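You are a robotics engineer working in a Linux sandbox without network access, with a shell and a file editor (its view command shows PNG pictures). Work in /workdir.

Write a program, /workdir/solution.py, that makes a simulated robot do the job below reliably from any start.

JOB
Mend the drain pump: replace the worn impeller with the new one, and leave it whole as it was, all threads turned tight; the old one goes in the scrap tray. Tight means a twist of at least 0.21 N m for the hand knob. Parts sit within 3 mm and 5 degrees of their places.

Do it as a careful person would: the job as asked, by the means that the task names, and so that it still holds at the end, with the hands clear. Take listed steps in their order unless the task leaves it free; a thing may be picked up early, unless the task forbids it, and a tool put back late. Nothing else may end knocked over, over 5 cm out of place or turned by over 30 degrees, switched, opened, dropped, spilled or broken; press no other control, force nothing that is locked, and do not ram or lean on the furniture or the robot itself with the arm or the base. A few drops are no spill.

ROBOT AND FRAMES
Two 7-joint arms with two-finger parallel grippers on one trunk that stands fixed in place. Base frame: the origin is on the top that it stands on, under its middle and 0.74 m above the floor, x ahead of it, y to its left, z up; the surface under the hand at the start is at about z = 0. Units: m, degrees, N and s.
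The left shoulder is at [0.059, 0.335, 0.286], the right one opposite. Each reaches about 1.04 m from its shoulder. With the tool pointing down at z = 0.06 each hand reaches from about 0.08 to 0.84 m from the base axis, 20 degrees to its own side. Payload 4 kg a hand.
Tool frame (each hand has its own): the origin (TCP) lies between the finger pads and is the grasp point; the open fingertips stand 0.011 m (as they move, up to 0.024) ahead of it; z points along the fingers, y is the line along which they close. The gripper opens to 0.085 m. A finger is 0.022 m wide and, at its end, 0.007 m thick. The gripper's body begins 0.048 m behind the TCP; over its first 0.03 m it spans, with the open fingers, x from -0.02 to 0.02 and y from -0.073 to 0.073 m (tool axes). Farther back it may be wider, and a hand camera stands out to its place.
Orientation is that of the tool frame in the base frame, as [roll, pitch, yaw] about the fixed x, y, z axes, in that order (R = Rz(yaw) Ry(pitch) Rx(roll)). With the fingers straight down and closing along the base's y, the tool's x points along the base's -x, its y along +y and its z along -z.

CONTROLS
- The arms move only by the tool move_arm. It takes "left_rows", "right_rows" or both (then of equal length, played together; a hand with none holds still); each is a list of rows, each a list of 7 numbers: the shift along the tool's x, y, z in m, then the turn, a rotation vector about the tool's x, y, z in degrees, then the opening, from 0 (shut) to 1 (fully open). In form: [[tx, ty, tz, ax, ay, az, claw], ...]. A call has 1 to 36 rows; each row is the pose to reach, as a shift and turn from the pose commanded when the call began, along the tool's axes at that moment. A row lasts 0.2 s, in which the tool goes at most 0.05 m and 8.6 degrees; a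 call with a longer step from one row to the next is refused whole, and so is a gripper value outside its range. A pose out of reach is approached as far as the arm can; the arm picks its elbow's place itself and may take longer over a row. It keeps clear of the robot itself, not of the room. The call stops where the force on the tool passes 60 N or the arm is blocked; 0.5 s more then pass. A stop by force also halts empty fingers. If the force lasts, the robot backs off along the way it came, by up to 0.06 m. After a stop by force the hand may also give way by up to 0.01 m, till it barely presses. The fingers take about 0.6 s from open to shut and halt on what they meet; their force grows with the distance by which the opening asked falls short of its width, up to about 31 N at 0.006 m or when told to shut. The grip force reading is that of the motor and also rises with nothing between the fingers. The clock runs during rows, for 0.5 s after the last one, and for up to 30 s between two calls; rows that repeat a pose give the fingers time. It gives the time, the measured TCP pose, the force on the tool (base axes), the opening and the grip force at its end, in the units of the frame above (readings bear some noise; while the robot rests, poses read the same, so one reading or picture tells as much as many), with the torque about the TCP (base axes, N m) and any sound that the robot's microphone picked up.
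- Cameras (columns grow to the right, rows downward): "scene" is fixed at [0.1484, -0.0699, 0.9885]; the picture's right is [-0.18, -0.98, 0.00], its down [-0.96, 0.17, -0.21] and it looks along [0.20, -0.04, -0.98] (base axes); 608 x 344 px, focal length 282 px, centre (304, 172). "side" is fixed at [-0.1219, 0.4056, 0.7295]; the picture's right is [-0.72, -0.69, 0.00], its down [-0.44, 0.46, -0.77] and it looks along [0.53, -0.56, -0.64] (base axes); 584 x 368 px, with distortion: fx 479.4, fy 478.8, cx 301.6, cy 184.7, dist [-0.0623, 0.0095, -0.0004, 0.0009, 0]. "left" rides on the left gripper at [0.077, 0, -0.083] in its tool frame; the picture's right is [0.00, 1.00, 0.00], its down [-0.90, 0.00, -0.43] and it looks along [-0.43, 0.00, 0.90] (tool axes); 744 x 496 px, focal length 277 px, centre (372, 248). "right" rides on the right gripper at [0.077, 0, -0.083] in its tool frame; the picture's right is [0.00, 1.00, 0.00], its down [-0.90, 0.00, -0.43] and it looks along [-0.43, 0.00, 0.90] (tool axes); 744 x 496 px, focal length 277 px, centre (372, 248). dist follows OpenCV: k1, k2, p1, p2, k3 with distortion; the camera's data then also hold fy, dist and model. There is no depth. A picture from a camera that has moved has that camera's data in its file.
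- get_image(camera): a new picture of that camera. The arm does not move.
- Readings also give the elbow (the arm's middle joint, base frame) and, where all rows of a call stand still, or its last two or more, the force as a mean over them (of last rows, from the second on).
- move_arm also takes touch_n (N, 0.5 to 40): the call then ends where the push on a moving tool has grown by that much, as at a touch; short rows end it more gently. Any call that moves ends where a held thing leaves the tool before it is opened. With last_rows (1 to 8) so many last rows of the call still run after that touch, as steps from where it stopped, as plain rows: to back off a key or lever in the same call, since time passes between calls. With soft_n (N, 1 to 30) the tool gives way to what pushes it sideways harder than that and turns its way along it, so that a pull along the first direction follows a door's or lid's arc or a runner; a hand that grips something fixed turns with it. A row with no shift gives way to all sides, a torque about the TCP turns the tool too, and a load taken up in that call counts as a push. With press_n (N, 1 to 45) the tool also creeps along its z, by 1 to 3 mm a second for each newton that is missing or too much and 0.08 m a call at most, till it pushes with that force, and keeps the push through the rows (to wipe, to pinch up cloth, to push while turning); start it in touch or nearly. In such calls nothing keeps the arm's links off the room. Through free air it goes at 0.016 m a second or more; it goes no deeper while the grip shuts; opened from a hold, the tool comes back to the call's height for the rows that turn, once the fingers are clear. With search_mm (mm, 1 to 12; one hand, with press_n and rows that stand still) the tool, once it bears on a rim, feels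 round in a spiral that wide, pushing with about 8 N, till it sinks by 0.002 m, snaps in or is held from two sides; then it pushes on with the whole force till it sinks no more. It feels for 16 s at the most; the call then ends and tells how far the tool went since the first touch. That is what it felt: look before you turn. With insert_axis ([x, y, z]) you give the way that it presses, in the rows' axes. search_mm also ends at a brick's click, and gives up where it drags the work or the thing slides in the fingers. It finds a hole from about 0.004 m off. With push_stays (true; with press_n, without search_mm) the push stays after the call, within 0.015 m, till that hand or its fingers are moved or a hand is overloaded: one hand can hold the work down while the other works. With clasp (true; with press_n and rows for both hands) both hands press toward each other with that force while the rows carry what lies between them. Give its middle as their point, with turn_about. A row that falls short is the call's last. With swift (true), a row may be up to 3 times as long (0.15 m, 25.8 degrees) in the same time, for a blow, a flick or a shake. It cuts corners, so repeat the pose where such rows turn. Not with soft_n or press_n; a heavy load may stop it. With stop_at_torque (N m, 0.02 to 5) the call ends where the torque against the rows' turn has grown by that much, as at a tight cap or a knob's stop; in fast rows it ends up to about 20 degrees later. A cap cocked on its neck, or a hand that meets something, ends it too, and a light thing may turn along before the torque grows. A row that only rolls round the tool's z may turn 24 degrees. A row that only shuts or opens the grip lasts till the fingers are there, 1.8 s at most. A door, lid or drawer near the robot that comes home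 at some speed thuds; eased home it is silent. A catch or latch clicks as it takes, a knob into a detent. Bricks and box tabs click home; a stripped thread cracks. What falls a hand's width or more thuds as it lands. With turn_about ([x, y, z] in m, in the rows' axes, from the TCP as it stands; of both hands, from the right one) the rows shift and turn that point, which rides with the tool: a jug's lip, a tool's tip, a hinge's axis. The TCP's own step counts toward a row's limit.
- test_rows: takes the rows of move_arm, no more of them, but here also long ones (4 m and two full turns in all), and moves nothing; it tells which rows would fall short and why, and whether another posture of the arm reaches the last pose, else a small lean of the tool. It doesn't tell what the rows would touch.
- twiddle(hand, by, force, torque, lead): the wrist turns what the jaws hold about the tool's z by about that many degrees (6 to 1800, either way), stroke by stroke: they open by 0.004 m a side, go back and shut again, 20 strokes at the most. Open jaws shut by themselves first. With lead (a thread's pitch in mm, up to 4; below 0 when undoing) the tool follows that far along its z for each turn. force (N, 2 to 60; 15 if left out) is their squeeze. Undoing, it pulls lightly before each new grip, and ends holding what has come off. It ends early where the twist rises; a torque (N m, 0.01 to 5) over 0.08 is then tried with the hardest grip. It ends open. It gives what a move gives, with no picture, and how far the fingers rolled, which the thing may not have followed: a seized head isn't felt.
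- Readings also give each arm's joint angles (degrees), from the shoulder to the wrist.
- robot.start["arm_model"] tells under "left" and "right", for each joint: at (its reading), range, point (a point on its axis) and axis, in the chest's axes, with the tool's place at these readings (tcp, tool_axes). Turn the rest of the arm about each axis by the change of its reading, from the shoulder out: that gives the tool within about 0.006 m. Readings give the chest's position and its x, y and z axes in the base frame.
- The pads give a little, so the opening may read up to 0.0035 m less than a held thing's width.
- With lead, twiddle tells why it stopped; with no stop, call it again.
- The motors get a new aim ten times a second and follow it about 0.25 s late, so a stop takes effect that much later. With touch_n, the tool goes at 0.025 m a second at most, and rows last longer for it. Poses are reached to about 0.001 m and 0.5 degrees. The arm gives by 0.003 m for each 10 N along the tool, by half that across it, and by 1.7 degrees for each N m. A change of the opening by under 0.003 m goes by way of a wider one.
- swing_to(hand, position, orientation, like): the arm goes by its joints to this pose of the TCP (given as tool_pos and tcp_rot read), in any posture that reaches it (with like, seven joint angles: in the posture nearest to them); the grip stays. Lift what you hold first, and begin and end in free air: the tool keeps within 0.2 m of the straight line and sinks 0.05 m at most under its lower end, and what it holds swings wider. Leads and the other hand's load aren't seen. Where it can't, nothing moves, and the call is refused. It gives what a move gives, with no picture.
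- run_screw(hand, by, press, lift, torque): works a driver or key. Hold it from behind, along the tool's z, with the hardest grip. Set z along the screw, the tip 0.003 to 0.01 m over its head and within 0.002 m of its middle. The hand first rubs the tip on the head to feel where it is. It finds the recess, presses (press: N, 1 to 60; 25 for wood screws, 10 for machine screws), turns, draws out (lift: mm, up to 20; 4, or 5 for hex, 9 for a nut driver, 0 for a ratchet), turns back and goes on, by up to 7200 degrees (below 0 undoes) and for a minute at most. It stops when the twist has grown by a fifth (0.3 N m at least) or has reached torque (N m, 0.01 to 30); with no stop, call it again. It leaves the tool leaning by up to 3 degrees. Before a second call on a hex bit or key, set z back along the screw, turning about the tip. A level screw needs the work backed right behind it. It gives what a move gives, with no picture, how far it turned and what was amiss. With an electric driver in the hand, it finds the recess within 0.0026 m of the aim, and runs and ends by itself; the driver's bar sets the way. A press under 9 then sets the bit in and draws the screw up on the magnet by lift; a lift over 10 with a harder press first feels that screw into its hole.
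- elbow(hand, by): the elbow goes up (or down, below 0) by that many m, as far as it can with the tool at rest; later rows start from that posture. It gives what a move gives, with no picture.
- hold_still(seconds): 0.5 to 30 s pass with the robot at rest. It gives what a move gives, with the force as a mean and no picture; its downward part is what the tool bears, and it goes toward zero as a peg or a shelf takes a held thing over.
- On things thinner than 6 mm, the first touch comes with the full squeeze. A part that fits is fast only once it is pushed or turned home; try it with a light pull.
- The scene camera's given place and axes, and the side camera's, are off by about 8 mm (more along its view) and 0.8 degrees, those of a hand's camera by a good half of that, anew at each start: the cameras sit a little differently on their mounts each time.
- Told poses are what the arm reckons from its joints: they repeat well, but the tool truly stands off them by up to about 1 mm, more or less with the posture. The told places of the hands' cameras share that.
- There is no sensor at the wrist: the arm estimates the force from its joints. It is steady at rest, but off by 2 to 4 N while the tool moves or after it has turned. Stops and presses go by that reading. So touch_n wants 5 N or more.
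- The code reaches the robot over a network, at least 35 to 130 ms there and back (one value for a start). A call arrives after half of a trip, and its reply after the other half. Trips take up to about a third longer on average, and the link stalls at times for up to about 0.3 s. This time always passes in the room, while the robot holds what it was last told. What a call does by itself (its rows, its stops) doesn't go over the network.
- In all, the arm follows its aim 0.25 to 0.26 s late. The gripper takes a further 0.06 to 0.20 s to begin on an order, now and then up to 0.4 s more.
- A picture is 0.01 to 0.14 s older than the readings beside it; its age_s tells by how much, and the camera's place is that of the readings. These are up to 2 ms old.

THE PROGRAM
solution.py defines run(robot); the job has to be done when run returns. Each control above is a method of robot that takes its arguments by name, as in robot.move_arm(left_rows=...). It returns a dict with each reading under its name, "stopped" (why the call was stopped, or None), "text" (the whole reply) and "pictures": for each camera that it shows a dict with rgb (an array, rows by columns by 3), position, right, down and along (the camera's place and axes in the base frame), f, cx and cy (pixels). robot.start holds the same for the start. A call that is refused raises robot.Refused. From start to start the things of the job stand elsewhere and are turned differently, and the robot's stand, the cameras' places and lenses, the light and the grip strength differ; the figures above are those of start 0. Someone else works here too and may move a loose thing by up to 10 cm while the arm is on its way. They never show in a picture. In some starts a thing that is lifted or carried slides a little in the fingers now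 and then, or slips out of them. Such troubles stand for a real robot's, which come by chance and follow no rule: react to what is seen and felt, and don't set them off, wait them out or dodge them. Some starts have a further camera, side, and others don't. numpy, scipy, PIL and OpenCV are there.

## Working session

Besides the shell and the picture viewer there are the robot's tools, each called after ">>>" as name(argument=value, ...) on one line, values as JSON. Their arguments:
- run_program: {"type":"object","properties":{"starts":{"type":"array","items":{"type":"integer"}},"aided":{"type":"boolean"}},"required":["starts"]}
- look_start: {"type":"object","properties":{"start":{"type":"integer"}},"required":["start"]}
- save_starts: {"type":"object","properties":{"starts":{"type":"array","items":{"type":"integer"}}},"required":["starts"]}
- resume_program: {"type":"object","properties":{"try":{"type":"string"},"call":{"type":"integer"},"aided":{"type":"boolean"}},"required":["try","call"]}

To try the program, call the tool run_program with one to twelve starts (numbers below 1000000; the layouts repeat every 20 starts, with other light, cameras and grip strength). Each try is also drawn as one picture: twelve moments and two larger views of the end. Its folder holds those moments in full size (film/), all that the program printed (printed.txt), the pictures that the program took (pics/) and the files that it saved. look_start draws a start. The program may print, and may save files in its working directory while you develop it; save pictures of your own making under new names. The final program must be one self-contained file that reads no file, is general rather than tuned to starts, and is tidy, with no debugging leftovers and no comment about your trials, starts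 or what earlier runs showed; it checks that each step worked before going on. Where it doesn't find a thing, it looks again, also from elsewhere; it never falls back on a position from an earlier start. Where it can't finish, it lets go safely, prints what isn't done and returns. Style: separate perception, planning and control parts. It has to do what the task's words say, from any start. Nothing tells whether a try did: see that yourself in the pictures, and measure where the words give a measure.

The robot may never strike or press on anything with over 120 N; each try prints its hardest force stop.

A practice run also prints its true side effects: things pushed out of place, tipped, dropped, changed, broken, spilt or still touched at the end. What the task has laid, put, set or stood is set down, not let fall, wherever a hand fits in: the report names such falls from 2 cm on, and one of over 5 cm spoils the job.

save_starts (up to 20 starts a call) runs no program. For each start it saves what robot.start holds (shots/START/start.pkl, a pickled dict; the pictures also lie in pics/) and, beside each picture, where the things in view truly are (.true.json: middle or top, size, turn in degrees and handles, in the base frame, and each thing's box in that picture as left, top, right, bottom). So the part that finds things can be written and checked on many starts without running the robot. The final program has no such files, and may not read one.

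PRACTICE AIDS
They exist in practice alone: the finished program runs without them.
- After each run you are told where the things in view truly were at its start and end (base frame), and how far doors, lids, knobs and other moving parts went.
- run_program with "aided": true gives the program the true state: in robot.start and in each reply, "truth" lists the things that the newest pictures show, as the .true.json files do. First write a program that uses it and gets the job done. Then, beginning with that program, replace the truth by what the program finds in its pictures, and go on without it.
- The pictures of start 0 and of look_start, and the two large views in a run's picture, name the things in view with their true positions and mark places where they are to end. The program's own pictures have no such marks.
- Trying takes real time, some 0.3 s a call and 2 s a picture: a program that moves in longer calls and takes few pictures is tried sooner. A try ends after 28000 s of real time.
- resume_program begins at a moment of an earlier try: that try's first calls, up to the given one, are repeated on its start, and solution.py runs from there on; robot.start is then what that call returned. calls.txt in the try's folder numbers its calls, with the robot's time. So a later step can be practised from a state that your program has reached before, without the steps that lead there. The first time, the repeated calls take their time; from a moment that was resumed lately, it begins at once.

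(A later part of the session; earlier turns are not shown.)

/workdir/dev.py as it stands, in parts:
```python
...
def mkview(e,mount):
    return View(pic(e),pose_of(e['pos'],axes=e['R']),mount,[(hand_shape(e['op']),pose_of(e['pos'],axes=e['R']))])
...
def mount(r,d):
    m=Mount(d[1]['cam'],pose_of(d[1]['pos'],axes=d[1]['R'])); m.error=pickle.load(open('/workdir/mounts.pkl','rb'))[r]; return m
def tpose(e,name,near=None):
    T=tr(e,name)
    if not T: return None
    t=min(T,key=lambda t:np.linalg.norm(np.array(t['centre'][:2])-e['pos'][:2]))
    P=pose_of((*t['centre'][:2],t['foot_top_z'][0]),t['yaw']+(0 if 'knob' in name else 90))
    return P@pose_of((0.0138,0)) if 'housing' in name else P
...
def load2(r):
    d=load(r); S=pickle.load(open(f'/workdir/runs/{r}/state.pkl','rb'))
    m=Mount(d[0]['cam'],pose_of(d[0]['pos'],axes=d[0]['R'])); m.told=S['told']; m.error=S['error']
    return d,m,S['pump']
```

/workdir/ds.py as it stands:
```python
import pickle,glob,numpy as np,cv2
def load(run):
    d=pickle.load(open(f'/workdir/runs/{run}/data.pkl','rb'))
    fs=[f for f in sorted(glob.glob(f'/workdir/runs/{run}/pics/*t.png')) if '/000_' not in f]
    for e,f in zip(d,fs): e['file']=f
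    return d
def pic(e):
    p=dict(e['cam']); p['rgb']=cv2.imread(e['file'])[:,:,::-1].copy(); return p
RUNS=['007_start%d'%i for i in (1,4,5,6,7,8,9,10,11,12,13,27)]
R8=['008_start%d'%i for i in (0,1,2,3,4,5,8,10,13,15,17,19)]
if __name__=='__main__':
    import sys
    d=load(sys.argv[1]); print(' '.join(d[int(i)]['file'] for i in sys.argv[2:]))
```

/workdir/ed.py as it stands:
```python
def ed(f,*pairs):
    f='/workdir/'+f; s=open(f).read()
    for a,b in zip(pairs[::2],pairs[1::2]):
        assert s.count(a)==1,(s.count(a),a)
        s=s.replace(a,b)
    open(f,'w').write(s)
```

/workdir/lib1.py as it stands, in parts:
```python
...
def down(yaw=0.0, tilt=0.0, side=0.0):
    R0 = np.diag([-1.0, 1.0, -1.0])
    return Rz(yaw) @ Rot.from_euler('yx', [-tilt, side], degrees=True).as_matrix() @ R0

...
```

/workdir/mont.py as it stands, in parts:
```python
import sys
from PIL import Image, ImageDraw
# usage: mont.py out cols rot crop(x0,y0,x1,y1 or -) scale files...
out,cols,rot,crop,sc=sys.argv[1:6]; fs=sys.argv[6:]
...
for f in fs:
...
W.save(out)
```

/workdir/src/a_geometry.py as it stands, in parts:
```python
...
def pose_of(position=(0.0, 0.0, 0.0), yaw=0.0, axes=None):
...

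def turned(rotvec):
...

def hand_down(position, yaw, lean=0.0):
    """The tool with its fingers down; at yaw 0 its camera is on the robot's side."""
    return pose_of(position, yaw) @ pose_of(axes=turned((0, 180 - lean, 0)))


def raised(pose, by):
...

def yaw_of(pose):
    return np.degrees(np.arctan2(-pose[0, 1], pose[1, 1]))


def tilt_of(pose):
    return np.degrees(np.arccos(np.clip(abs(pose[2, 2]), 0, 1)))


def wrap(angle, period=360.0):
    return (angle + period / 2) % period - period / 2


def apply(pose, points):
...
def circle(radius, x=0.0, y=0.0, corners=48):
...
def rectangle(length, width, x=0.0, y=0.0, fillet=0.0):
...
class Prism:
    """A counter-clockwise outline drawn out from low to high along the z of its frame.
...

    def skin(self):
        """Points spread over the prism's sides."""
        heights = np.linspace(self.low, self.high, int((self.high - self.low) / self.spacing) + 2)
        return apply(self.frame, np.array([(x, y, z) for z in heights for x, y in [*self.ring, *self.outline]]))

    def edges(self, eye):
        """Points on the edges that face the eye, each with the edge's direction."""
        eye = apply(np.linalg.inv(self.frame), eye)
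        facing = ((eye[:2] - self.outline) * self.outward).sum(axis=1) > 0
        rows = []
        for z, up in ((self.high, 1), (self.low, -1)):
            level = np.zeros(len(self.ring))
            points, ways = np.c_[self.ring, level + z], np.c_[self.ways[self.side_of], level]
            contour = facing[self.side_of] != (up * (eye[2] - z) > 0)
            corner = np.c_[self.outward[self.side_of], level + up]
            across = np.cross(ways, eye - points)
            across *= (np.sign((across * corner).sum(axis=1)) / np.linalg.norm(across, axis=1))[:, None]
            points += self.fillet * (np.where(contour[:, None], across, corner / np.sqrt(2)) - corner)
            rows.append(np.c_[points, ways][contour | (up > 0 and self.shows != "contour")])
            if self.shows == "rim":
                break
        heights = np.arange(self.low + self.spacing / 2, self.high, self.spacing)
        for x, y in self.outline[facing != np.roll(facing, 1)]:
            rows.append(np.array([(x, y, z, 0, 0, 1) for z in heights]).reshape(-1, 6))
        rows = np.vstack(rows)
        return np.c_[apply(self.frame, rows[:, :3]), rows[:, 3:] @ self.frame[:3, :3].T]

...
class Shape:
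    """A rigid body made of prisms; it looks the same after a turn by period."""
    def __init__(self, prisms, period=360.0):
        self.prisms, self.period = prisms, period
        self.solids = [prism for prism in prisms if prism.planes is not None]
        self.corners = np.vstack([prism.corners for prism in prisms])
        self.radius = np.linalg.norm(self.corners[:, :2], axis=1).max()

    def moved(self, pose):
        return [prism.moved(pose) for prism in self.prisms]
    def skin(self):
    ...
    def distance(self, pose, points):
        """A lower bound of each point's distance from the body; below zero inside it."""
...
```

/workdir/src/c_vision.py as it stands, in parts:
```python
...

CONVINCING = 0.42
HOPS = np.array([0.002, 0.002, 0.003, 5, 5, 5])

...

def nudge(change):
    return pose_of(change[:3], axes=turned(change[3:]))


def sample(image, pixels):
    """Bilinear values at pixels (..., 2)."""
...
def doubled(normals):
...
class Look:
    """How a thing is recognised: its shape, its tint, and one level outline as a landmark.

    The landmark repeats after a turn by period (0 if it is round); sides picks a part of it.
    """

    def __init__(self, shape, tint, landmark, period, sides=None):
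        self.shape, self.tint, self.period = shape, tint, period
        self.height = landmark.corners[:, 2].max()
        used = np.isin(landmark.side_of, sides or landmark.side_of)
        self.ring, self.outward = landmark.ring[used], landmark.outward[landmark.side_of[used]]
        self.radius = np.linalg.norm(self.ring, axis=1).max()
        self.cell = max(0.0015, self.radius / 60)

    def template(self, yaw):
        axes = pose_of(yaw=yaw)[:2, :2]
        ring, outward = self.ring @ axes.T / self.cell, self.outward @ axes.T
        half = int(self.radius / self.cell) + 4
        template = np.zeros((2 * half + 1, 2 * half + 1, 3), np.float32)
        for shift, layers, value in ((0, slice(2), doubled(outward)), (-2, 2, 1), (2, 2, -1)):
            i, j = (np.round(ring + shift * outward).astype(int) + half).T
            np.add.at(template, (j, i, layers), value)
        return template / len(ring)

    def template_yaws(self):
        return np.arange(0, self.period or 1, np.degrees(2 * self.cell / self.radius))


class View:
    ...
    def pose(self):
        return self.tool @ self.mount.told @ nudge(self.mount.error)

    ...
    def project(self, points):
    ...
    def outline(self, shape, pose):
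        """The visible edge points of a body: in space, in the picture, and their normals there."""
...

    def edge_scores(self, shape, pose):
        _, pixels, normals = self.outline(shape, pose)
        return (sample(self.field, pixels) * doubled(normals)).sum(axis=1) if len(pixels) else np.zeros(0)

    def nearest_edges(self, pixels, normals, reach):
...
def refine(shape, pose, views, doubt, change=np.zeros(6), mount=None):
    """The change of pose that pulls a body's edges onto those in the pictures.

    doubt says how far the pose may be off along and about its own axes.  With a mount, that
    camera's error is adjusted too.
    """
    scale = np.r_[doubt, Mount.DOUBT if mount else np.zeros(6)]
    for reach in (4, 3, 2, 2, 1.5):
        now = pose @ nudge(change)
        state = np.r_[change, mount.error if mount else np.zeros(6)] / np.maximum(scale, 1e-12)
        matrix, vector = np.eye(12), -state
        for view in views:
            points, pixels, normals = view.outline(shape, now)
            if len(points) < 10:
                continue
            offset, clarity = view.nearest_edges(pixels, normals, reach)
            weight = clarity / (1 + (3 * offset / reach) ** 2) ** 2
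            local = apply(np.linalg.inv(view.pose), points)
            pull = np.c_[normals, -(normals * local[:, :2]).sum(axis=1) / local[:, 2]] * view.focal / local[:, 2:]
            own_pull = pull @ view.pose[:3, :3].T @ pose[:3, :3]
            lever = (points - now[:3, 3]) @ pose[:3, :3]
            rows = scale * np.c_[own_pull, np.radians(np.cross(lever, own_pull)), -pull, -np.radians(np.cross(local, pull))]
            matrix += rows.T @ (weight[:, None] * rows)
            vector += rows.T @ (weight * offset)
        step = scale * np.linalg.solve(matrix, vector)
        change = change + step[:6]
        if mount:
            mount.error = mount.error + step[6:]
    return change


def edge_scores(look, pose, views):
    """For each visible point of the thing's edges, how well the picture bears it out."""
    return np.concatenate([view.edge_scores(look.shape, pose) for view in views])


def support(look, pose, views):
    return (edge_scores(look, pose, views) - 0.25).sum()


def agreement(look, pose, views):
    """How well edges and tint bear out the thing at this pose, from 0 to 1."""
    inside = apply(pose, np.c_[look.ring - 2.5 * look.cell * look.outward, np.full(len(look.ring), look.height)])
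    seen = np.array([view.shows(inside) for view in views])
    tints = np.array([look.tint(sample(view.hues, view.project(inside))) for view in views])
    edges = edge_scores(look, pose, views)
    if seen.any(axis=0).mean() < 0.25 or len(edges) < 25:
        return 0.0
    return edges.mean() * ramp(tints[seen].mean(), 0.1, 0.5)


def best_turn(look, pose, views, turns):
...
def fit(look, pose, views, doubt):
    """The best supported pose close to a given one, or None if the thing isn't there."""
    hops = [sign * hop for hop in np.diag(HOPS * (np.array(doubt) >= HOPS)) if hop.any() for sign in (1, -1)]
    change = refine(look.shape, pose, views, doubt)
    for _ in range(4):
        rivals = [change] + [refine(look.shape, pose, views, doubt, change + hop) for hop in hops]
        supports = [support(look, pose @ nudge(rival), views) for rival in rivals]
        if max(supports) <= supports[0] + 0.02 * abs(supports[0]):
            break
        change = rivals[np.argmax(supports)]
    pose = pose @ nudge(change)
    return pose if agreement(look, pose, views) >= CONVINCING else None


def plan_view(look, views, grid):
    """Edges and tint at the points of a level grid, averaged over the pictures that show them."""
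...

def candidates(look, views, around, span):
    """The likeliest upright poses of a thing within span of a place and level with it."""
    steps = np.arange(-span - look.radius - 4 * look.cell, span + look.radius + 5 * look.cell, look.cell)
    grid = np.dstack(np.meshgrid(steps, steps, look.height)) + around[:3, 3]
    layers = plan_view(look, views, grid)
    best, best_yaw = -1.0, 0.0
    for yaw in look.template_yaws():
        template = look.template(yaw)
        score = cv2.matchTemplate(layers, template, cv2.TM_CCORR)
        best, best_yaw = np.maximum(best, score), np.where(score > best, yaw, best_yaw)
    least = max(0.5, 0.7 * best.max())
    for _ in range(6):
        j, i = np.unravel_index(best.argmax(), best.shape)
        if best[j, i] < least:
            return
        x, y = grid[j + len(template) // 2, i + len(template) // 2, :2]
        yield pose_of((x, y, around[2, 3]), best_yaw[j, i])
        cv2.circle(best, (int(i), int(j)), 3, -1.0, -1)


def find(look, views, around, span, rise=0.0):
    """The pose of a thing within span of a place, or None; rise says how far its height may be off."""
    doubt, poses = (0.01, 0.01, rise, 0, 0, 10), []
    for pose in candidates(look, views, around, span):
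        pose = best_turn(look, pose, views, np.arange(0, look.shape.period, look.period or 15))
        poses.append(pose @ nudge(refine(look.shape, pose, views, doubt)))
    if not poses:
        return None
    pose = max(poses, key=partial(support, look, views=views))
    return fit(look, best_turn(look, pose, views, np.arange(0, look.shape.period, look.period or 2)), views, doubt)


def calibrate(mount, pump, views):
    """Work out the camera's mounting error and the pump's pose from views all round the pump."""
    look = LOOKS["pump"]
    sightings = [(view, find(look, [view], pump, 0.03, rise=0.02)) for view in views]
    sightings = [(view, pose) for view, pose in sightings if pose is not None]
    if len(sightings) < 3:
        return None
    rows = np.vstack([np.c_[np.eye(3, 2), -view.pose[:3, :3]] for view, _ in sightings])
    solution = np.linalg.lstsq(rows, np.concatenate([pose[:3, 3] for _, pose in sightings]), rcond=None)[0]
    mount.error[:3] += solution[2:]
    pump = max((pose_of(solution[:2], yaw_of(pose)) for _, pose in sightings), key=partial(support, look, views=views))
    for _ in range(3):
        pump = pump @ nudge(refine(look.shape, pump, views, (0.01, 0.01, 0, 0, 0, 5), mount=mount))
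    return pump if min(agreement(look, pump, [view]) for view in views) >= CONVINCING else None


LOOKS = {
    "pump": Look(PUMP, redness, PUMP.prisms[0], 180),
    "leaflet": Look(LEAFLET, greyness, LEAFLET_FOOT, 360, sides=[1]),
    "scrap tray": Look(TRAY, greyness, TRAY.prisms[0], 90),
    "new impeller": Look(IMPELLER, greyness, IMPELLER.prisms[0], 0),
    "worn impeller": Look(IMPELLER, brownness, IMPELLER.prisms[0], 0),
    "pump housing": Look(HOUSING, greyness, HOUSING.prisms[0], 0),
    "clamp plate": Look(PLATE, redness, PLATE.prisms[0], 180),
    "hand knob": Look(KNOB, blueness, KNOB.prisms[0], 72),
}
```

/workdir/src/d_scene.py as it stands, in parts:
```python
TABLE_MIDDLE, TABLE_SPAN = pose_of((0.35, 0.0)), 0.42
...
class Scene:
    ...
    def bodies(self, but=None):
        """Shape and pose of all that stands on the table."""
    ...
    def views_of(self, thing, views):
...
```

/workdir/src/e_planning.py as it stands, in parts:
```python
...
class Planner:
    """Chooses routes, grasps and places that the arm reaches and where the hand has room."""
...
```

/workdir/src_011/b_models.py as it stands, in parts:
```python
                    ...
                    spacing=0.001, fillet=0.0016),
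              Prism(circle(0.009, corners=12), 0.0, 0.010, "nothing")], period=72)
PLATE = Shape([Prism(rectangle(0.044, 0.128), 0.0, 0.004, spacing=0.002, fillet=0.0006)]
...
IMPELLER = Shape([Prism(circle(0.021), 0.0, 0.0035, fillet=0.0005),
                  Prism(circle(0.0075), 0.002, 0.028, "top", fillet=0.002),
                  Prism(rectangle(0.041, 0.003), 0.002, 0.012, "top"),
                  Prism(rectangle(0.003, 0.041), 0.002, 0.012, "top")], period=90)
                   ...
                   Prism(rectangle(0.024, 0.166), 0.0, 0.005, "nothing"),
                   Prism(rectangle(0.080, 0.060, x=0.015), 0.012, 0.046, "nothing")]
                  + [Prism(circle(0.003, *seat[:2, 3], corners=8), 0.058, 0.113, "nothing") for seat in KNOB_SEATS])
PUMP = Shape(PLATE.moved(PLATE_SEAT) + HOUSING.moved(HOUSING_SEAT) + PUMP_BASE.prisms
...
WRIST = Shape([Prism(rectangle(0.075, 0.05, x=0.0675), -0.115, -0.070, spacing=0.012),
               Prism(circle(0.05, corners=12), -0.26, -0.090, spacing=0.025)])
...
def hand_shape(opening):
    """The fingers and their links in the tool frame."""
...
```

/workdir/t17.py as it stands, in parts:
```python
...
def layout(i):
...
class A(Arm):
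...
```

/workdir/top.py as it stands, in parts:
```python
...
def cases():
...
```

```bash
cd /workdir && python mont.py v/m1.png 2 0 - 1 $(python ds.py 013_start11 22 46) $(python ds.py 013_start19 61 62); grep -n "note pump housing" runs/013_start11/log.txt | head -3; cat > t19.py <<'E'
from t17 import *
sc=layout(11); a=A(); pl=Planner(sc,a); sc.plate.pose=pose_of((.2454,.1395,0),9.2); a.aim=hand_down((.245,.14,.2),-80)
t=hand_down((.2454,.1395,.026),-80.8); P=apply(t,np.vstack([hand_shape(.058).skin(),WRIST.skin()]))
for s,p in sc.bodies(sc.plate): print(p[:3,3],s.distance(p,P).min())
d,m,pump=load2('013_start19')
for i in (61,62):
    v=mkview(d[i],m); L=LOOKS['worn impeller']; T=tpose(d[i],'worn impeller'); ins=apply(T,np.c_[L.ring*.8,L.ring[:,0]*0+.003]); print(edge_scores(L,T,[v]).mean(),sample(v.hues,v.project(ins)).mean(0))
d,m,pump=load2('013_start11')
v=mkview(d[46],m); L=LOOKS['new impeller']; T=tpose(d[46],'new impeller');print(agreement(L,T,[v]))
E
python t19.py
```

```text
281: 465.3    note pump housing (325.2 99.9 58.4 y-0.3 t0) err(0.4 -0.1 0.4 y-0) tilt 0 pic 27 0.0s
296: 487.0    note pump housing (322.8 -76.9 0.0 y-68.4 t0) err(0.7 -0.1 0.0 y-0) tilt 0 pic 29 0.0s
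301: 492.0    note pump housing (323.1 -76.9 0.0 y-68.2 t0) err(1.0 -0.1 0.0 y-0) tilt 0 pic 30 0.0s
[ 0.06 -0.33  0.  ] 0.3937876722881564
[0.06 0.33 0.  ] 0.10806030059651961
[0. 0. 0.] 0.14447300852857273
[0.33 0.1  0.  ] 0.0005197109650270718
[0.48 0.16 0.  ] 0.186111289466306
[ 0.4  -0.19  0.  ] 0.22714318674635064
[ 0.14 -0.05  0.  ] 0.12564739169090805
[0.33 0.1  0.06] 0.012471336426369274
[0.33 0.1  0.06] 0.004805468417830097
[0.33 0.15 0.1 ] -0.0012999999999999973
[0.33 0.05 0.1 ] 0.0512150976251817
0.13657200757533902 [-0.17  0.02]
0.17668717134257061 [0.1  0.21]
0.42966346475446104
```

View /workdir/v/m1.png

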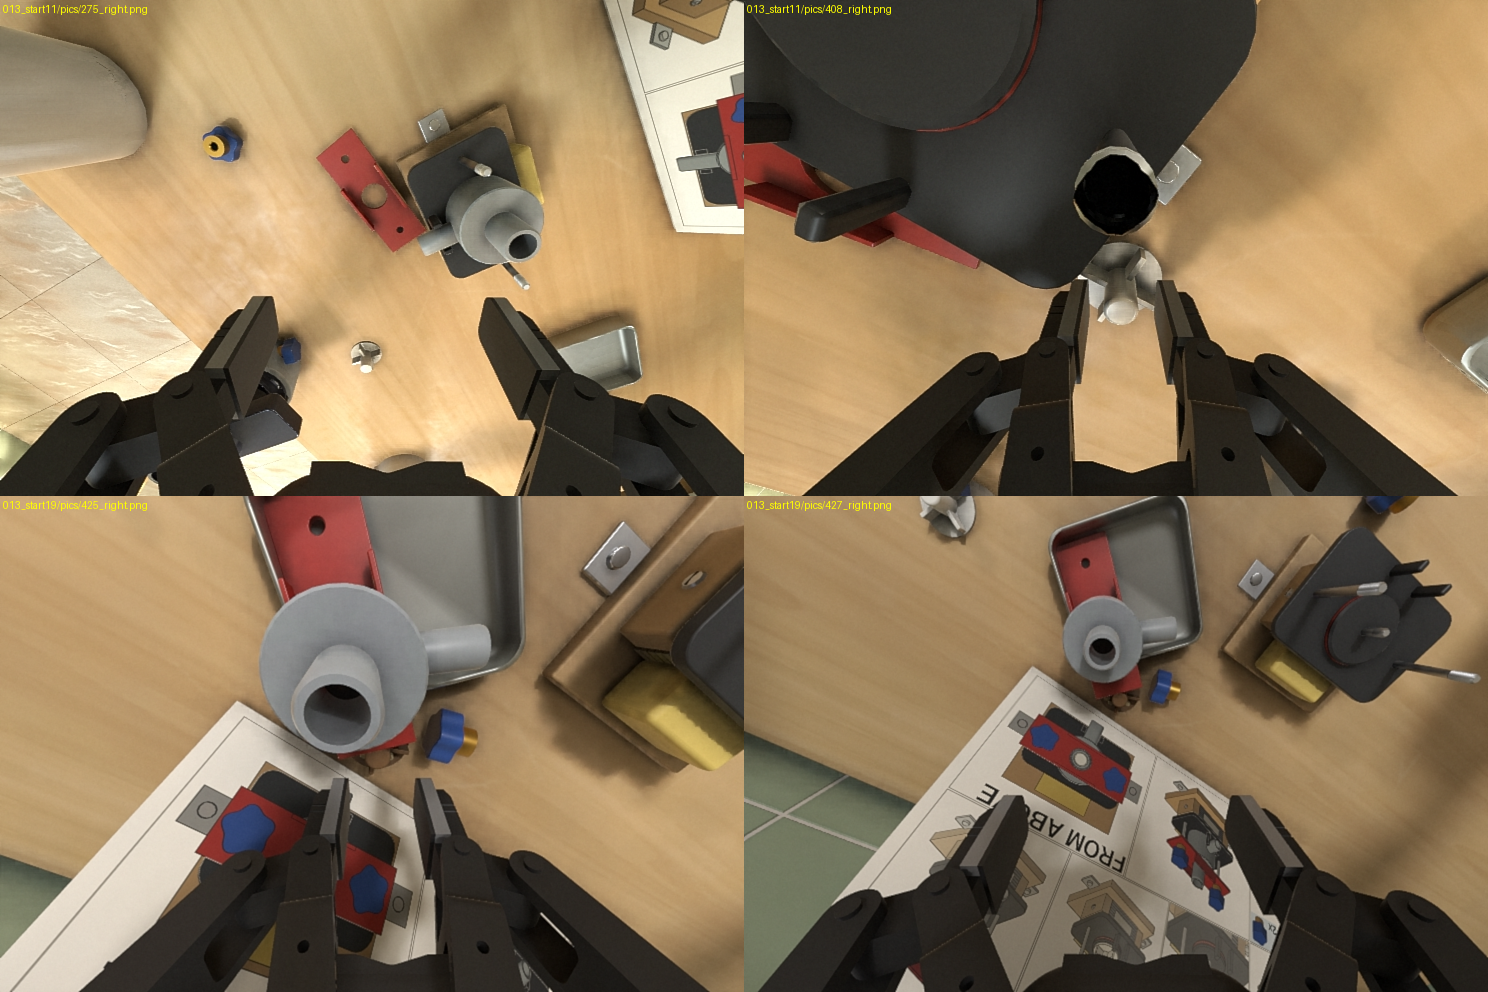

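```bash
cd /workdir && cp -r src src_012 && python - <<'E'
from ed import ed
ed('src/a_geometry.py',
'''    return np.degrees(np.arccos(np.clip(abs(pose[2, 2]), 0, 1)))
''','''    """The angle of a thing's axis from straight up."""
    return np.degrees(np.arccos(np.clip(pose[2, 2], -1, 1)))


def lean_of(tool):
    """The angle of the fingers from straight down."""
    return 180 - tilt_of(tool)
''',
'''def yaw_of(pose):''','''def nudged(pose, change):
    """The pose shifted along the axes of its parent frame, and turned in place about them."""
    return pose_of(pose[:3, 3] + change[:3], axes=turned(change[3:]) @ pose[:3, :3])


def yaw_of(pose):''',
'''[contour | (up > 0 and self.shows != "contour")])''','''[contour | (up > 0 and eye[2] > z and self.shows != "contour")])''',
'''    def skin(self):
        return np.vstack([prism''','''    def resting(self, attitude):
        """The pose with this attitude in which the body lies on z = 0, its middle over the origin."""
        x, y, _ = apply(attitude, self.middle)
        return pose_of((-x, -y, -apply(attitude, self.corners)[:, 2].min())) @ attitude

    def skin(self):
        return np.vstack([prism''',
'''        self.radius = np.linalg.norm(self.corners[:, :2], axis=1).max()
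''','''        self.radius = np.linalg.norm(self.corners[:, :2], axis=1).max()
        self.middle = np.array([0, 0, self.corners[:, 2].max() / 2])
''')
ed('src/b_models.py','''Prism(circle(0.009, corners=12), 0.0, 0.010, "nothing")], period=72)''','''Prism(circle(0.008, corners=24), 0.0, 0.011, spacing=0.001)], period=72)''',
'''0.012, 0.046, "nothing")]
''','''0.012, 0.046, "nothing"),
                   Prism(circle(0.003, corners=8), 0.058, 0.085, "nothing")]
                  + [Prism(rectangle(0.008, 0.003, -0.038, y), 0.058, 0.082, "nothing") for y in (0.012, -0.012)]
''')
ed('src/c_vision.py',
'''def nudge(change):
    return pose_of(change[:3], axes=turned(change[3:]))


''','',
'self.mount.told @ nudge(self.mount.error)','self.mount.told @ nudged(np.eye(4), self.mount.error)',
'along and about its own axes.','along and about the base axes.',
'now = pose @ nudge(change)','now = nudged(pose, change)',
'''            own_pull = pull @ view.pose[:3, :3].T @ pose[:3, :3]
            lever = (points - now[:3, 3]) @ pose[:3, :3]
            rows = scale * np.c_[own_pull, np.radians(np.cross(lever, own_pull)), -pull, -np.radians(np.cross(local, pull))]
''','''            base_pull = pull @ view.pose[:3, :3].T
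            rows = scale * np.c_[base_pull, np.radians(np.cross(points - now[:3, 3], base_pull)),
                                 -pull, -np.radians(np.cross(local, pull))]
''',
'support(look, pose @ nudge(rival), views)','support(look, nudged(pose, rival), views)',
'    pose = pose @ nudge(change)\n','    pose = nudged(pose, change)\n',
'poses.append(pose @ nudge(refine(look.shape, pose, views, doubt)))','poses.append(nudged(pose, refine(look.shape, pose, views, doubt)))',
'pump = pump @ nudge(refine(look.shape, pump, views, (0.01, 0.01, 0, 0, 0, 5), mount=mount))','pump = nudged(pump, refine(look.shape, pump, views, (0.01, 0.01, 0, 0, 0, 5), mount=mount))',
'''sides picks a part of it.
    """

    def __init__(self, shape, tint, landmark, period, sides=None):
        self.shape, self.tint, self.period = shape, tint, period
''','''sides picks a part of it.
    tilts are those at which the thing may come to rest after a fall.
    """

    def __init__(self, shape, tint, landmark, period, sides=None, tilts=(0,)):
        self.shape, self.tint, self.period, self.tilts = shape, tint, period, tilts
''',
'''    def edge_scores(self, shape, pose):
        _, pixels, normals = self.outline(shape, pose)
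        return (sample(self.field, pixels) * doubled(normals)).sum(axis=1) if len(pixels) else np.zeros(0)
''','''    def edge_scores(self, shape, pose, shifts):
        points, _, normals = self.outline(shape, pose)
        if not len(points):
            return np.zeros((len(shifts), 0))
        return (sample(self.field, self.project(points + shifts[:, None])) * doubled(normals)).sum(axis=2)
''',
'''def edge_scores(look, pose, views):
    """For each visible point of the thing's edges, how well the picture bears it out."""
    return np.concatenate([view.edge_scores(look.shape, pose) for view in views])
''','''def edge_scores(look, pose, views, shifts=np.zeros((1, 3))):
    """For each shift of the pose and each visible point of the thing's edges, how well the picture bears it out."""
    return np.hstack([view.edge_scores(look.shape, pose, shifts) for view in views])
''',
'''(edge_scores(look, pose, views) - 0.25).sum()''','''(edge_scores(look, pose, views) - BY_CHANCE).sum()''',
'CONVINCING = 0.42\n','BY_CHANCE, CONVINCING = 0.25, 0.42\n',
'len(edges) < 25','edges.size < 25',
'''    least = max(0.5, 0.7 * best.max())
    for _ in range(6):
        j, i = np.unravel_index(best.argmax(), best.shape)
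        if best[j, i] < least:
            return
        x, y = grid[j + len(template) // 2, i + len(template) // 2, :2]
        yield pose_of((x, y, around[2, 3]), best_yaw[j, i])
        cv2.circle(best, (int(i), int(j)), 3, -1.0, -1)
''','''    for j, i in peaks(best, max(0.5, 0.7 * best.max()), 3):
        x, y = grid[j + len(template) // 2, i + len(template) // 2, :2]
        yield pose_of((x, y, around[2, 3]), best_yaw[j, i])
''',
'''def candidates(''','''def peaks(score, least, spacing):
    """Row and column of the few highest peaks."""
    for _ in range(6):
        j, i = np.unravel_index(score.argmax(), score.shape)
        if score[j, i] <= least:
            return
        yield j, i
        cv2.circle(score, (int(i), int(j)), spacing, -1.0, -1)


def candidates(''',
'''def calibrate(''','''def heaps(look, views, around, span):
    """The places within span of a place, and level with it, where edges and the thing's tint crowd."""
    steps = np.arange(-span, span, 0.002)
    grid = np.dstack(np.meshgrid(steps, steps, 0.015)) + around[:3, 3]
    crowding = 0.0
    for view in views:
        layers = plan_view(look, [view], grid)
        layers = cv2.GaussianBlur(np.dstack([np.linalg.norm(layers[..., :2], axis=2), layers[..., 2]]), (0, 0), 6)
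        crowding += layers.prod(axis=2)
    crowding -= cv2.GaussianBlur(crowding, (0, 0), 15)
    return [raised(pose_of(grid[j, i]), -0.015) for j, i in peaks(crowding, 0.2 * crowding.max(), 12)]


def find_fallen(look, views, areas):
    """The pose of a thing that may lie any way up in one of the areas (place and span), or None."""
    steps = np.arange(-0.02, 0.021, 0.002)
    shifts = np.array(list(itertools.product(steps, steps, [0.0])))
    rests = [look.shape.resting(pose_of(axes=Rotation.from_euler("ZYZ", (heading, tilt, 90), degrees=True).as_matrix()))
             for tilt in look.tilts for heading in np.arange(0, 360 if tilt % 180 else look.shape.period, 9)]
    poses = []
    for place in (place for area in areas for place in heaps(look, views, *area)):
        scores = np.array([(edge_scores(look, place @ rest, views, shifts) - BY_CHANCE).sum(axis=1) for rest in rests])
        for best in np.argsort(scores.max(axis=1))[-6:]:
            pose = pose_of(shifts[scores[best].argmax()]) @ place @ rests[best]
            poses.append(nudged(pose, refine(look.shape, pose, views, (0.01, 0.01, 0.001, 0, 0, 10))))
    poses = [pose for pose in poses if agreement(look, pose, views) > BY_CHANCE]
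    if not poses:
        return None
    pose = best_turn(look, max(poses, key=partial(support, look, views=views)), views, range(0, int(look.shape.period), 2))
    return fit(look, pose, views, (0.01, 0.01, 0.005, 5, 5, 10) if len(views) > 1 else (0.01, 0.01, 0, 0, 0, 10))


def calibrate(''',
'greyness, IMPELLER.prisms[0], 0)','greyness, IMPELLER.prisms[0], 0, tilts=(0, 121))',
'brownness, IMPELLER.prisms[0], 0)','brownness, IMPELLER.prisms[0], 0, tilts=(0, 121))',
'HOUSING.prisms[0], 0)','HOUSING.prisms[0], 0, tilts=(0, 90, 121))',
'PLATE.prisms[0], 180)','PLATE.prisms[0], 180, tilts=(0, 12, 30, 180))',
'KNOB.prisms[0], 72)','KNOB.prisms[0], 72, tilts=(0, 61, 90, 180))')
E
cat > t20.py <<'E'
from top import *
from t17 import layout
import time,itertools
C=cases(); G=[list(g) for k,g in itertools.groupby(C,key=lambda c:(c[0],c[5]['centre']))]; ims=[]
G.sort(key=lambda g:g[0][5]['name'])
def rep(L,P,t,V): return 'none' if P is None else 'd%.0f t%.0f a%.2f'%(1000*np.linalg.norm((apply(P,L.shape.middle+([-.0138,0,0] if 'hous' in t['name'] else 0))-t['centre'])),tilt_of(P),agreement(L,P,V))
for g in G[int(sys.argv[1])::2]:
    r,i,e,m,pump,t=g[0]; sc=layout(int(r[9:])); d=load(r); L=LOOKS[t['name']]
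    if len(sys.argv)>2 and sys.argv[2] not in t['name']: continue
    order=['hand knob','clamp plate','pump housing','worn impeller','new impeller']
    for th in sc.things[2:]:
        if order.index(th.name)<=order.index(t['name']): th.pose=None
    V=sc.views_of(None,[mkview(c[2],m) for c in g]); W=sc.views_of(None,[mkview(d[i-1],m)]); t0=time.time()
    P1=find_fallen(L,W,[(TABLE_MIDDLE,TABLE_SPAN),(raised(pump,.058),.07)]); t1=time.time()
    P=find_fallen(L,V,[(pose_of(t['centre'][:2]),.05)])
    print(r[4:],i,t['name'],t['tilt'],t['centre'],'| single',rep(L,P1,t,W),'| multi',len(V),rep(L,P,t,V),'%.0f %.0f'%(t1-t0,time.time()-t1),flush=True)
E
export OMP_NUM_THREADS=1 OPENBLAS_NUM_THREADS=1; python t20.py 0 > o0.txt & python t20.py 1 > o1.txt; wait; cat o0.txt o1.txt | sort -k3,5
```

```text
start4 18 clamp plate 164 [0.121, 0.066, 0.014] | single d6 t180 a0.64 | multi 3 d12 t16 a0.63 8 26
start1 20 clamp plate 180 [0.352, 0.002, 0.008] | single d1 t180 a0.73 | multi 3 d1 t179 a0.79 10 23
start18 22 clamp plate 180 [0.256, 0.138, 0.008] | single d1 t180 a0.82 | multi 3 d1 t179 a0.86 9 22
start3 30 clamp plate 180 [0.403, 0.091, 0.008] | single d1 t180 a0.88 | multi 3 d1 t179 a0.83 7 23
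start0 21 hand knob 180 [0.234, -0.045, 0.013] | single d1 t180 a0.88 | multi 3 d1 t176 a0.86 4 6
start3 17 hand knob 180 [0.255, 0.156, 0.013] | single d1 t180 a0.82 | multi 3 d0 t177 a0.80 2 4
start7 8 hand knob 180 [0.086, 0.166, 0.013] | single d2 t180 a0.79 | multi 3 d1 t176 a0.84 3 6
start9 17 hand knob 180 [0.241, 0.248, 0.013] | single d2 t180 a0.81 | multi 3 d1 t176 a0.78 2 5
start12 17 hand knob 60 [0.251, 0.129, 0.014] | single d236 t61 a0.83 | multi 3 d6 t4 a0.49 3 5
start16 8 hand knob 60 [0.156, 0.169, 0.014] | single none | multi 3 d1 t61 a0.78 4 4
start0 12 hand knob 61 [0.459, 0.037, 0.014] | single none | multi 3 d1 t62 a0.76 1 4
start12 8 hand knob 61 [0.013, 0.126, 0.014] | single d436 t90 a0.65 | multi 3 d0 t62 a0.81 2 4
start16 17 hand knob 61 [0.26, 0.123, 0.014] | single d113 t61 a0.47 | multi 3 d1 t61 a0.79 3 5
start4 13 hand knob 61 [0.092, 0.013, 0.014] | single d1 t61 a0.81 | multi 3 d1 t63 a0.75 1 4
start4 8 hand knob 61 [0.118, 0.0, 0.014] | single d6 t61 a0.60 | multi 3 d6 t3 a0.62 4 5
start1 15 hand knob 90 [0.165, 0.142, 0.015] | single d10 t61 a0.54 | multi 3 d1 t92 a0.53 1 5
start11 15 hand knob 90 [0.053, 0.012, 0.015] | single none | multi 1 none 1 1
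start18 17 hand knob 90 [0.24, -0.423, 0.015] | single d692 t61 a0.88 | multi 3 none 1 5
start18 8 hand knob 90 [0.337, 0.256, 0.015] | single d167 t61 a0.70 | multi 3 d1 t90 a0.68 4 4
start19 12 hand knob 90 [0.18, 0.172, 0.015] | single d3 t0 a0.55 | multi 3 none 5 4
start19 17 hand knob 90 [0.393, 0.115, 0.015] | single d220 t90 a0.66 | multi 3 d1 t89 a0.67 3 4
start3 8 hand knob 90 [0.249, -0.04, 0.015] | single d0 t90 a0.69 | multi 3 d1 t90 a0.47 5 5
start9 12 hand knob 90 [0.248, 0.017, 0.015] | single d1 t90 a0.64 | multi 3 none 3 4
start0 68 new impeller 108 [0.33, 0.018, 0.075] | single d1 t121 a0.45 | multi 3 none 6 2
start1 44 new impeller 121 [0.162, -0.027, 0.013] | single d4 t121 a0.80 | multi 3 d1 t122 a0.75 6 5
start16 43 new impeller 121 [0.221, 0.02, 0.013] | single d3 t121 a0.70 | multi 3 d1 t121 a0.76 7 5
start18 52 new impeller 121 [0.297, -0.018, 0.013] | single d3 t121 a0.65 | multi 3 d1 t121 a0.79 6 6
start19 70 new impeller 121 [0.478, -0.154, 0.013] | single d5 t121 a0.57 | multi 3 d1 t121 a0.67 5 3
start3 50 new impeller 121 [0.226, -0.097, 0.013] | single d4 t121 a0.67 | multi 3 d1 t121 a0.75 6 3
start4 35 new impeller 121 [0.468, 0.052, 0.013] | single d4 t121 a0.82 | multi 3 d1 t121 a0.76 7 6
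start11 33 pump housing 121 [0.233, -0.166, 0.02] | single d29 t121 a0.70 | multi 3 d1 t120 a0.79 21 37
start3 39 pump housing 121 [0.35, 0.102, 0.023] | single d1 t121 a0.88 | multi 3 d1 t120 a0.81 22 36
start0 45 pump housing 90 [0.476, 0.085, 0.042] | single d1 t90 a0.71 | multi 3 d0 t89 a0.75 21 32
start1 29 pump housing 90 [0.227, 0.268, 0.024] | single d19 t90 a0.73 | multi 3 d1 t90 a0.72 20 31
start18 27 pump housing 90 [0.3, -0.084, 0.024] | single d1 t90 a0.73 | multi 3 d2 t90 a0.77 20 38
start4 23 pump housing 90 [0.365, 0.177, 0.024] | single none | multi 3 d1 t90 a0.72 21 37
start9 31 pump housing 90 [0.305, -0.009, 0.027] | single d2 t90 a0.71 | multi 3 d1 t91 a0.68 15 39
start0 58 worn impeller 121 [0.343, 0.148, 0.013] | single d4 t121 a0.69 | multi 3 d1 t121 a0.69 8 10
start1 34 worn impeller 121 [0.228, -0.019, 0.013] | single d9 t121 a0.43 | multi 3 d1 t121 a0.63 8 14
start11 38 worn impeller 121 [0.102, -0.035, 0.013] | single none | multi 3 d1 t121 a0.67 7 9
start16 37 worn impeller 121 [0.26, 0.022, 0.013] | single d13 t121 a0.45 | multi 3 d1 t121 a0.73 9 15
start18 42 worn impeller 121 [0.337, 0.02, 0.013] | single d142 t121 a0.44 | multi 3 d1 t121 a0.69 6 10
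start3 44 worn impeller 121 [0.35, -0.172, 0.013] | single d5 t121 a0.50 | multi 3 d1 t121 a0.66 8 15
```

```bash
cd /workdir && python - <<'E'
from ed import ed
ed('src/c_vision.py',
'tilts are those at which the thing may come to rest after a fall.','rests lists how the thing may lie after a fall: the tilt of its axis, and its spin about that.',
'sides=None, tilts=(0,)):','sides=None, rests=()):',
'self.period, self.tilts = shape, tint, period, tilts','self.period, self.rests = shape, tint, period, [(0, 0), *rests]',
'''        self.cell = max(0.0015, self.radius / 60)
''','''        self.cell = max(0.0015, self.radius / 60)
        self.inside = np.insert(self.ring - 2.5 * self.cell * self.outward, 2, landmark.corners[:, 2].mean(), axis=1)
''',
'''    inside = apply(pose, np.c_[look.ring - 2.5 * look.cell * look.outward, np.full(len(look.ring), look.height)])
''','''    inside = apply(pose, look.inside)
''',
'''    rests = [look.shape.resting(pose_of(axes=Rotation.from_euler("ZYZ", (heading, tilt, 90), degrees=True).as_matrix()))
             for tilt in look.tilts for heading in np.arange(0, 360 if tilt % 180 else look.shape.period, 9)]
''','''    rests = [look.shape.resting(pose_of(yaw=heading) @ tipped(tilt) @ pose_of(yaw=spin))
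             for tilt, spin in look.rests for heading in range(0, 360 if tilt % 180 else look.shape.period, 9)]
''','range(0, int(look.shape.period), 2)','range(0, look.shape.period, 2)',
'greyness, IMPELLER.prisms[0], 0, tilts=(0, 121))','greyness, IMPELLER.prisms[0], 0, rests=[(121, 0), (121, 45)])',
'brownness, IMPELLER.prisms[0], 0, tilts=(0, 121))','brownness, IMPELLER.prisms[0], 0, rests=[(121, 0), (121, 45)])',
'tilts=(0, 90, 121)','rests=[(90, 112), (90, -112), (121, 90)]','tilts=(0, 12, 30, 180)','rests=[(12, 90), (30, 90), (165, 90), (180, 0)]','tilts=(0, 61, 90, 180)','rests=[(61, 36), (90, 36), (180, 0)]')
ed('src/a_geometry.py','period=360.0):\n        self.prisms','period=360):\n        self.prisms',
'''def hand_down(''','''def tipped(angle):
    return pose_of(axes=turned((0, angle, 0)))


def hand_down(''','pose_of(axes=turned((0, 180 - lean, 0)))','tipped(180 - lean)')
ed('t20.py',"    V=sc.views_of","""    for o in e['truth']:
        if o['name']=='hand knob' and o is not t: sc.columns.append((Shape([Prism(circle(.017,corners=8),-.014,.014)]),pose_of(o['centre'])))
    V=sc.views_of""","[:2]),.05)","[:2]),.035)")
E
export OMP_NUM_THREADS=1 OPENBLAS_NUM_THREADS=1; python t20.py 0 knob > o0.txt & python t20.py 1 knob > o1.txt; wait; cat o0.txt o1.txt | sort -k3,5
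```

```text
start0 21 hand knob 180 [0.234, -0.045, 0.013] | single d1 t180 a0.88 | multi 3 d1 t177 a0.87 3 8
start3 17 hand knob 180 [0.255, 0.156, 0.013] | single d1 t180 a0.82 | multi 3 d0 t178 a0.80 2 5
start7 8 hand knob 180 [0.086, 0.166, 0.013] | single d2 t180 a0.78 | multi 3 d1 t175 a0.83 2 8
start9 17 hand knob 180 [0.241, 0.248, 0.013] | single d2 t180 a0.81 | multi 3 d1 t176 a0.79 2 7
start12 17 hand knob 60 [0.251, 0.129, 0.014] | single d1 t61 a0.73 | multi 3 d1 t61 a0.73 2 6
start16 8 hand knob 60 [0.156, 0.169, 0.014] | single d2 t61 a0.72 | multi 3 d0 t60 a0.78 2 5
start0 12 hand knob 61 [0.459, 0.037, 0.014] | single none | multi 3 d1 t62 a0.77 0 7
start12 8 hand knob 61 [0.013, 0.126, 0.014] | single none | multi 3 d0 t61 a0.81 0 6
start16 17 hand knob 61 [0.26, 0.123, 0.014] | single d2 t61 a0.65 | multi 3 d1 t61 a0.78 2 5
start4 13 hand knob 61 [0.092, 0.013, 0.014] | single d6 t0 a0.70 | multi 3 d1 t63 a0.75 2 5
start4 8 hand knob 61 [0.118, 0.0, 0.014] | single d2 t61 a0.74 | multi 3 d1 t62 a0.75 4 5
start1 15 hand knob 90 [0.165, 0.142, 0.015] | single d1 t90 a0.65 | multi 3 d1 t91 a0.73 2 5
start11 15 hand knob 90 [0.053, 0.012, 0.015] | single none | multi 1 none 1 2
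start18 17 hand knob 90 [0.24, -0.423, 0.015] | single none | multi 3 d1 t90 a0.72 0 6
start18 8 hand knob 90 [0.337, 0.256, 0.015] | single none | multi 3 d1 t90 a0.68 2 6
start19 12 hand knob 90 [0.18, 0.172, 0.015] | single d1 t90 a0.68 | multi 3 d1 t92 a0.71 3 5
start19 17 hand knob 90 [0.393, 0.115, 0.015] | single d1 t90 a0.61 | multi 3 d1 t89 a0.67 3 6
start3 8 hand knob 90 [0.249, -0.04, 0.015] | single d1 t90 a0.69 | multi 3 d0 t90 a0.74 2 6
start9 12 hand knob 90 [0.248, 0.017, 0.015] | single d6 t61 a0.50 | multi 3 d1 t92 a0.59 2 7
```

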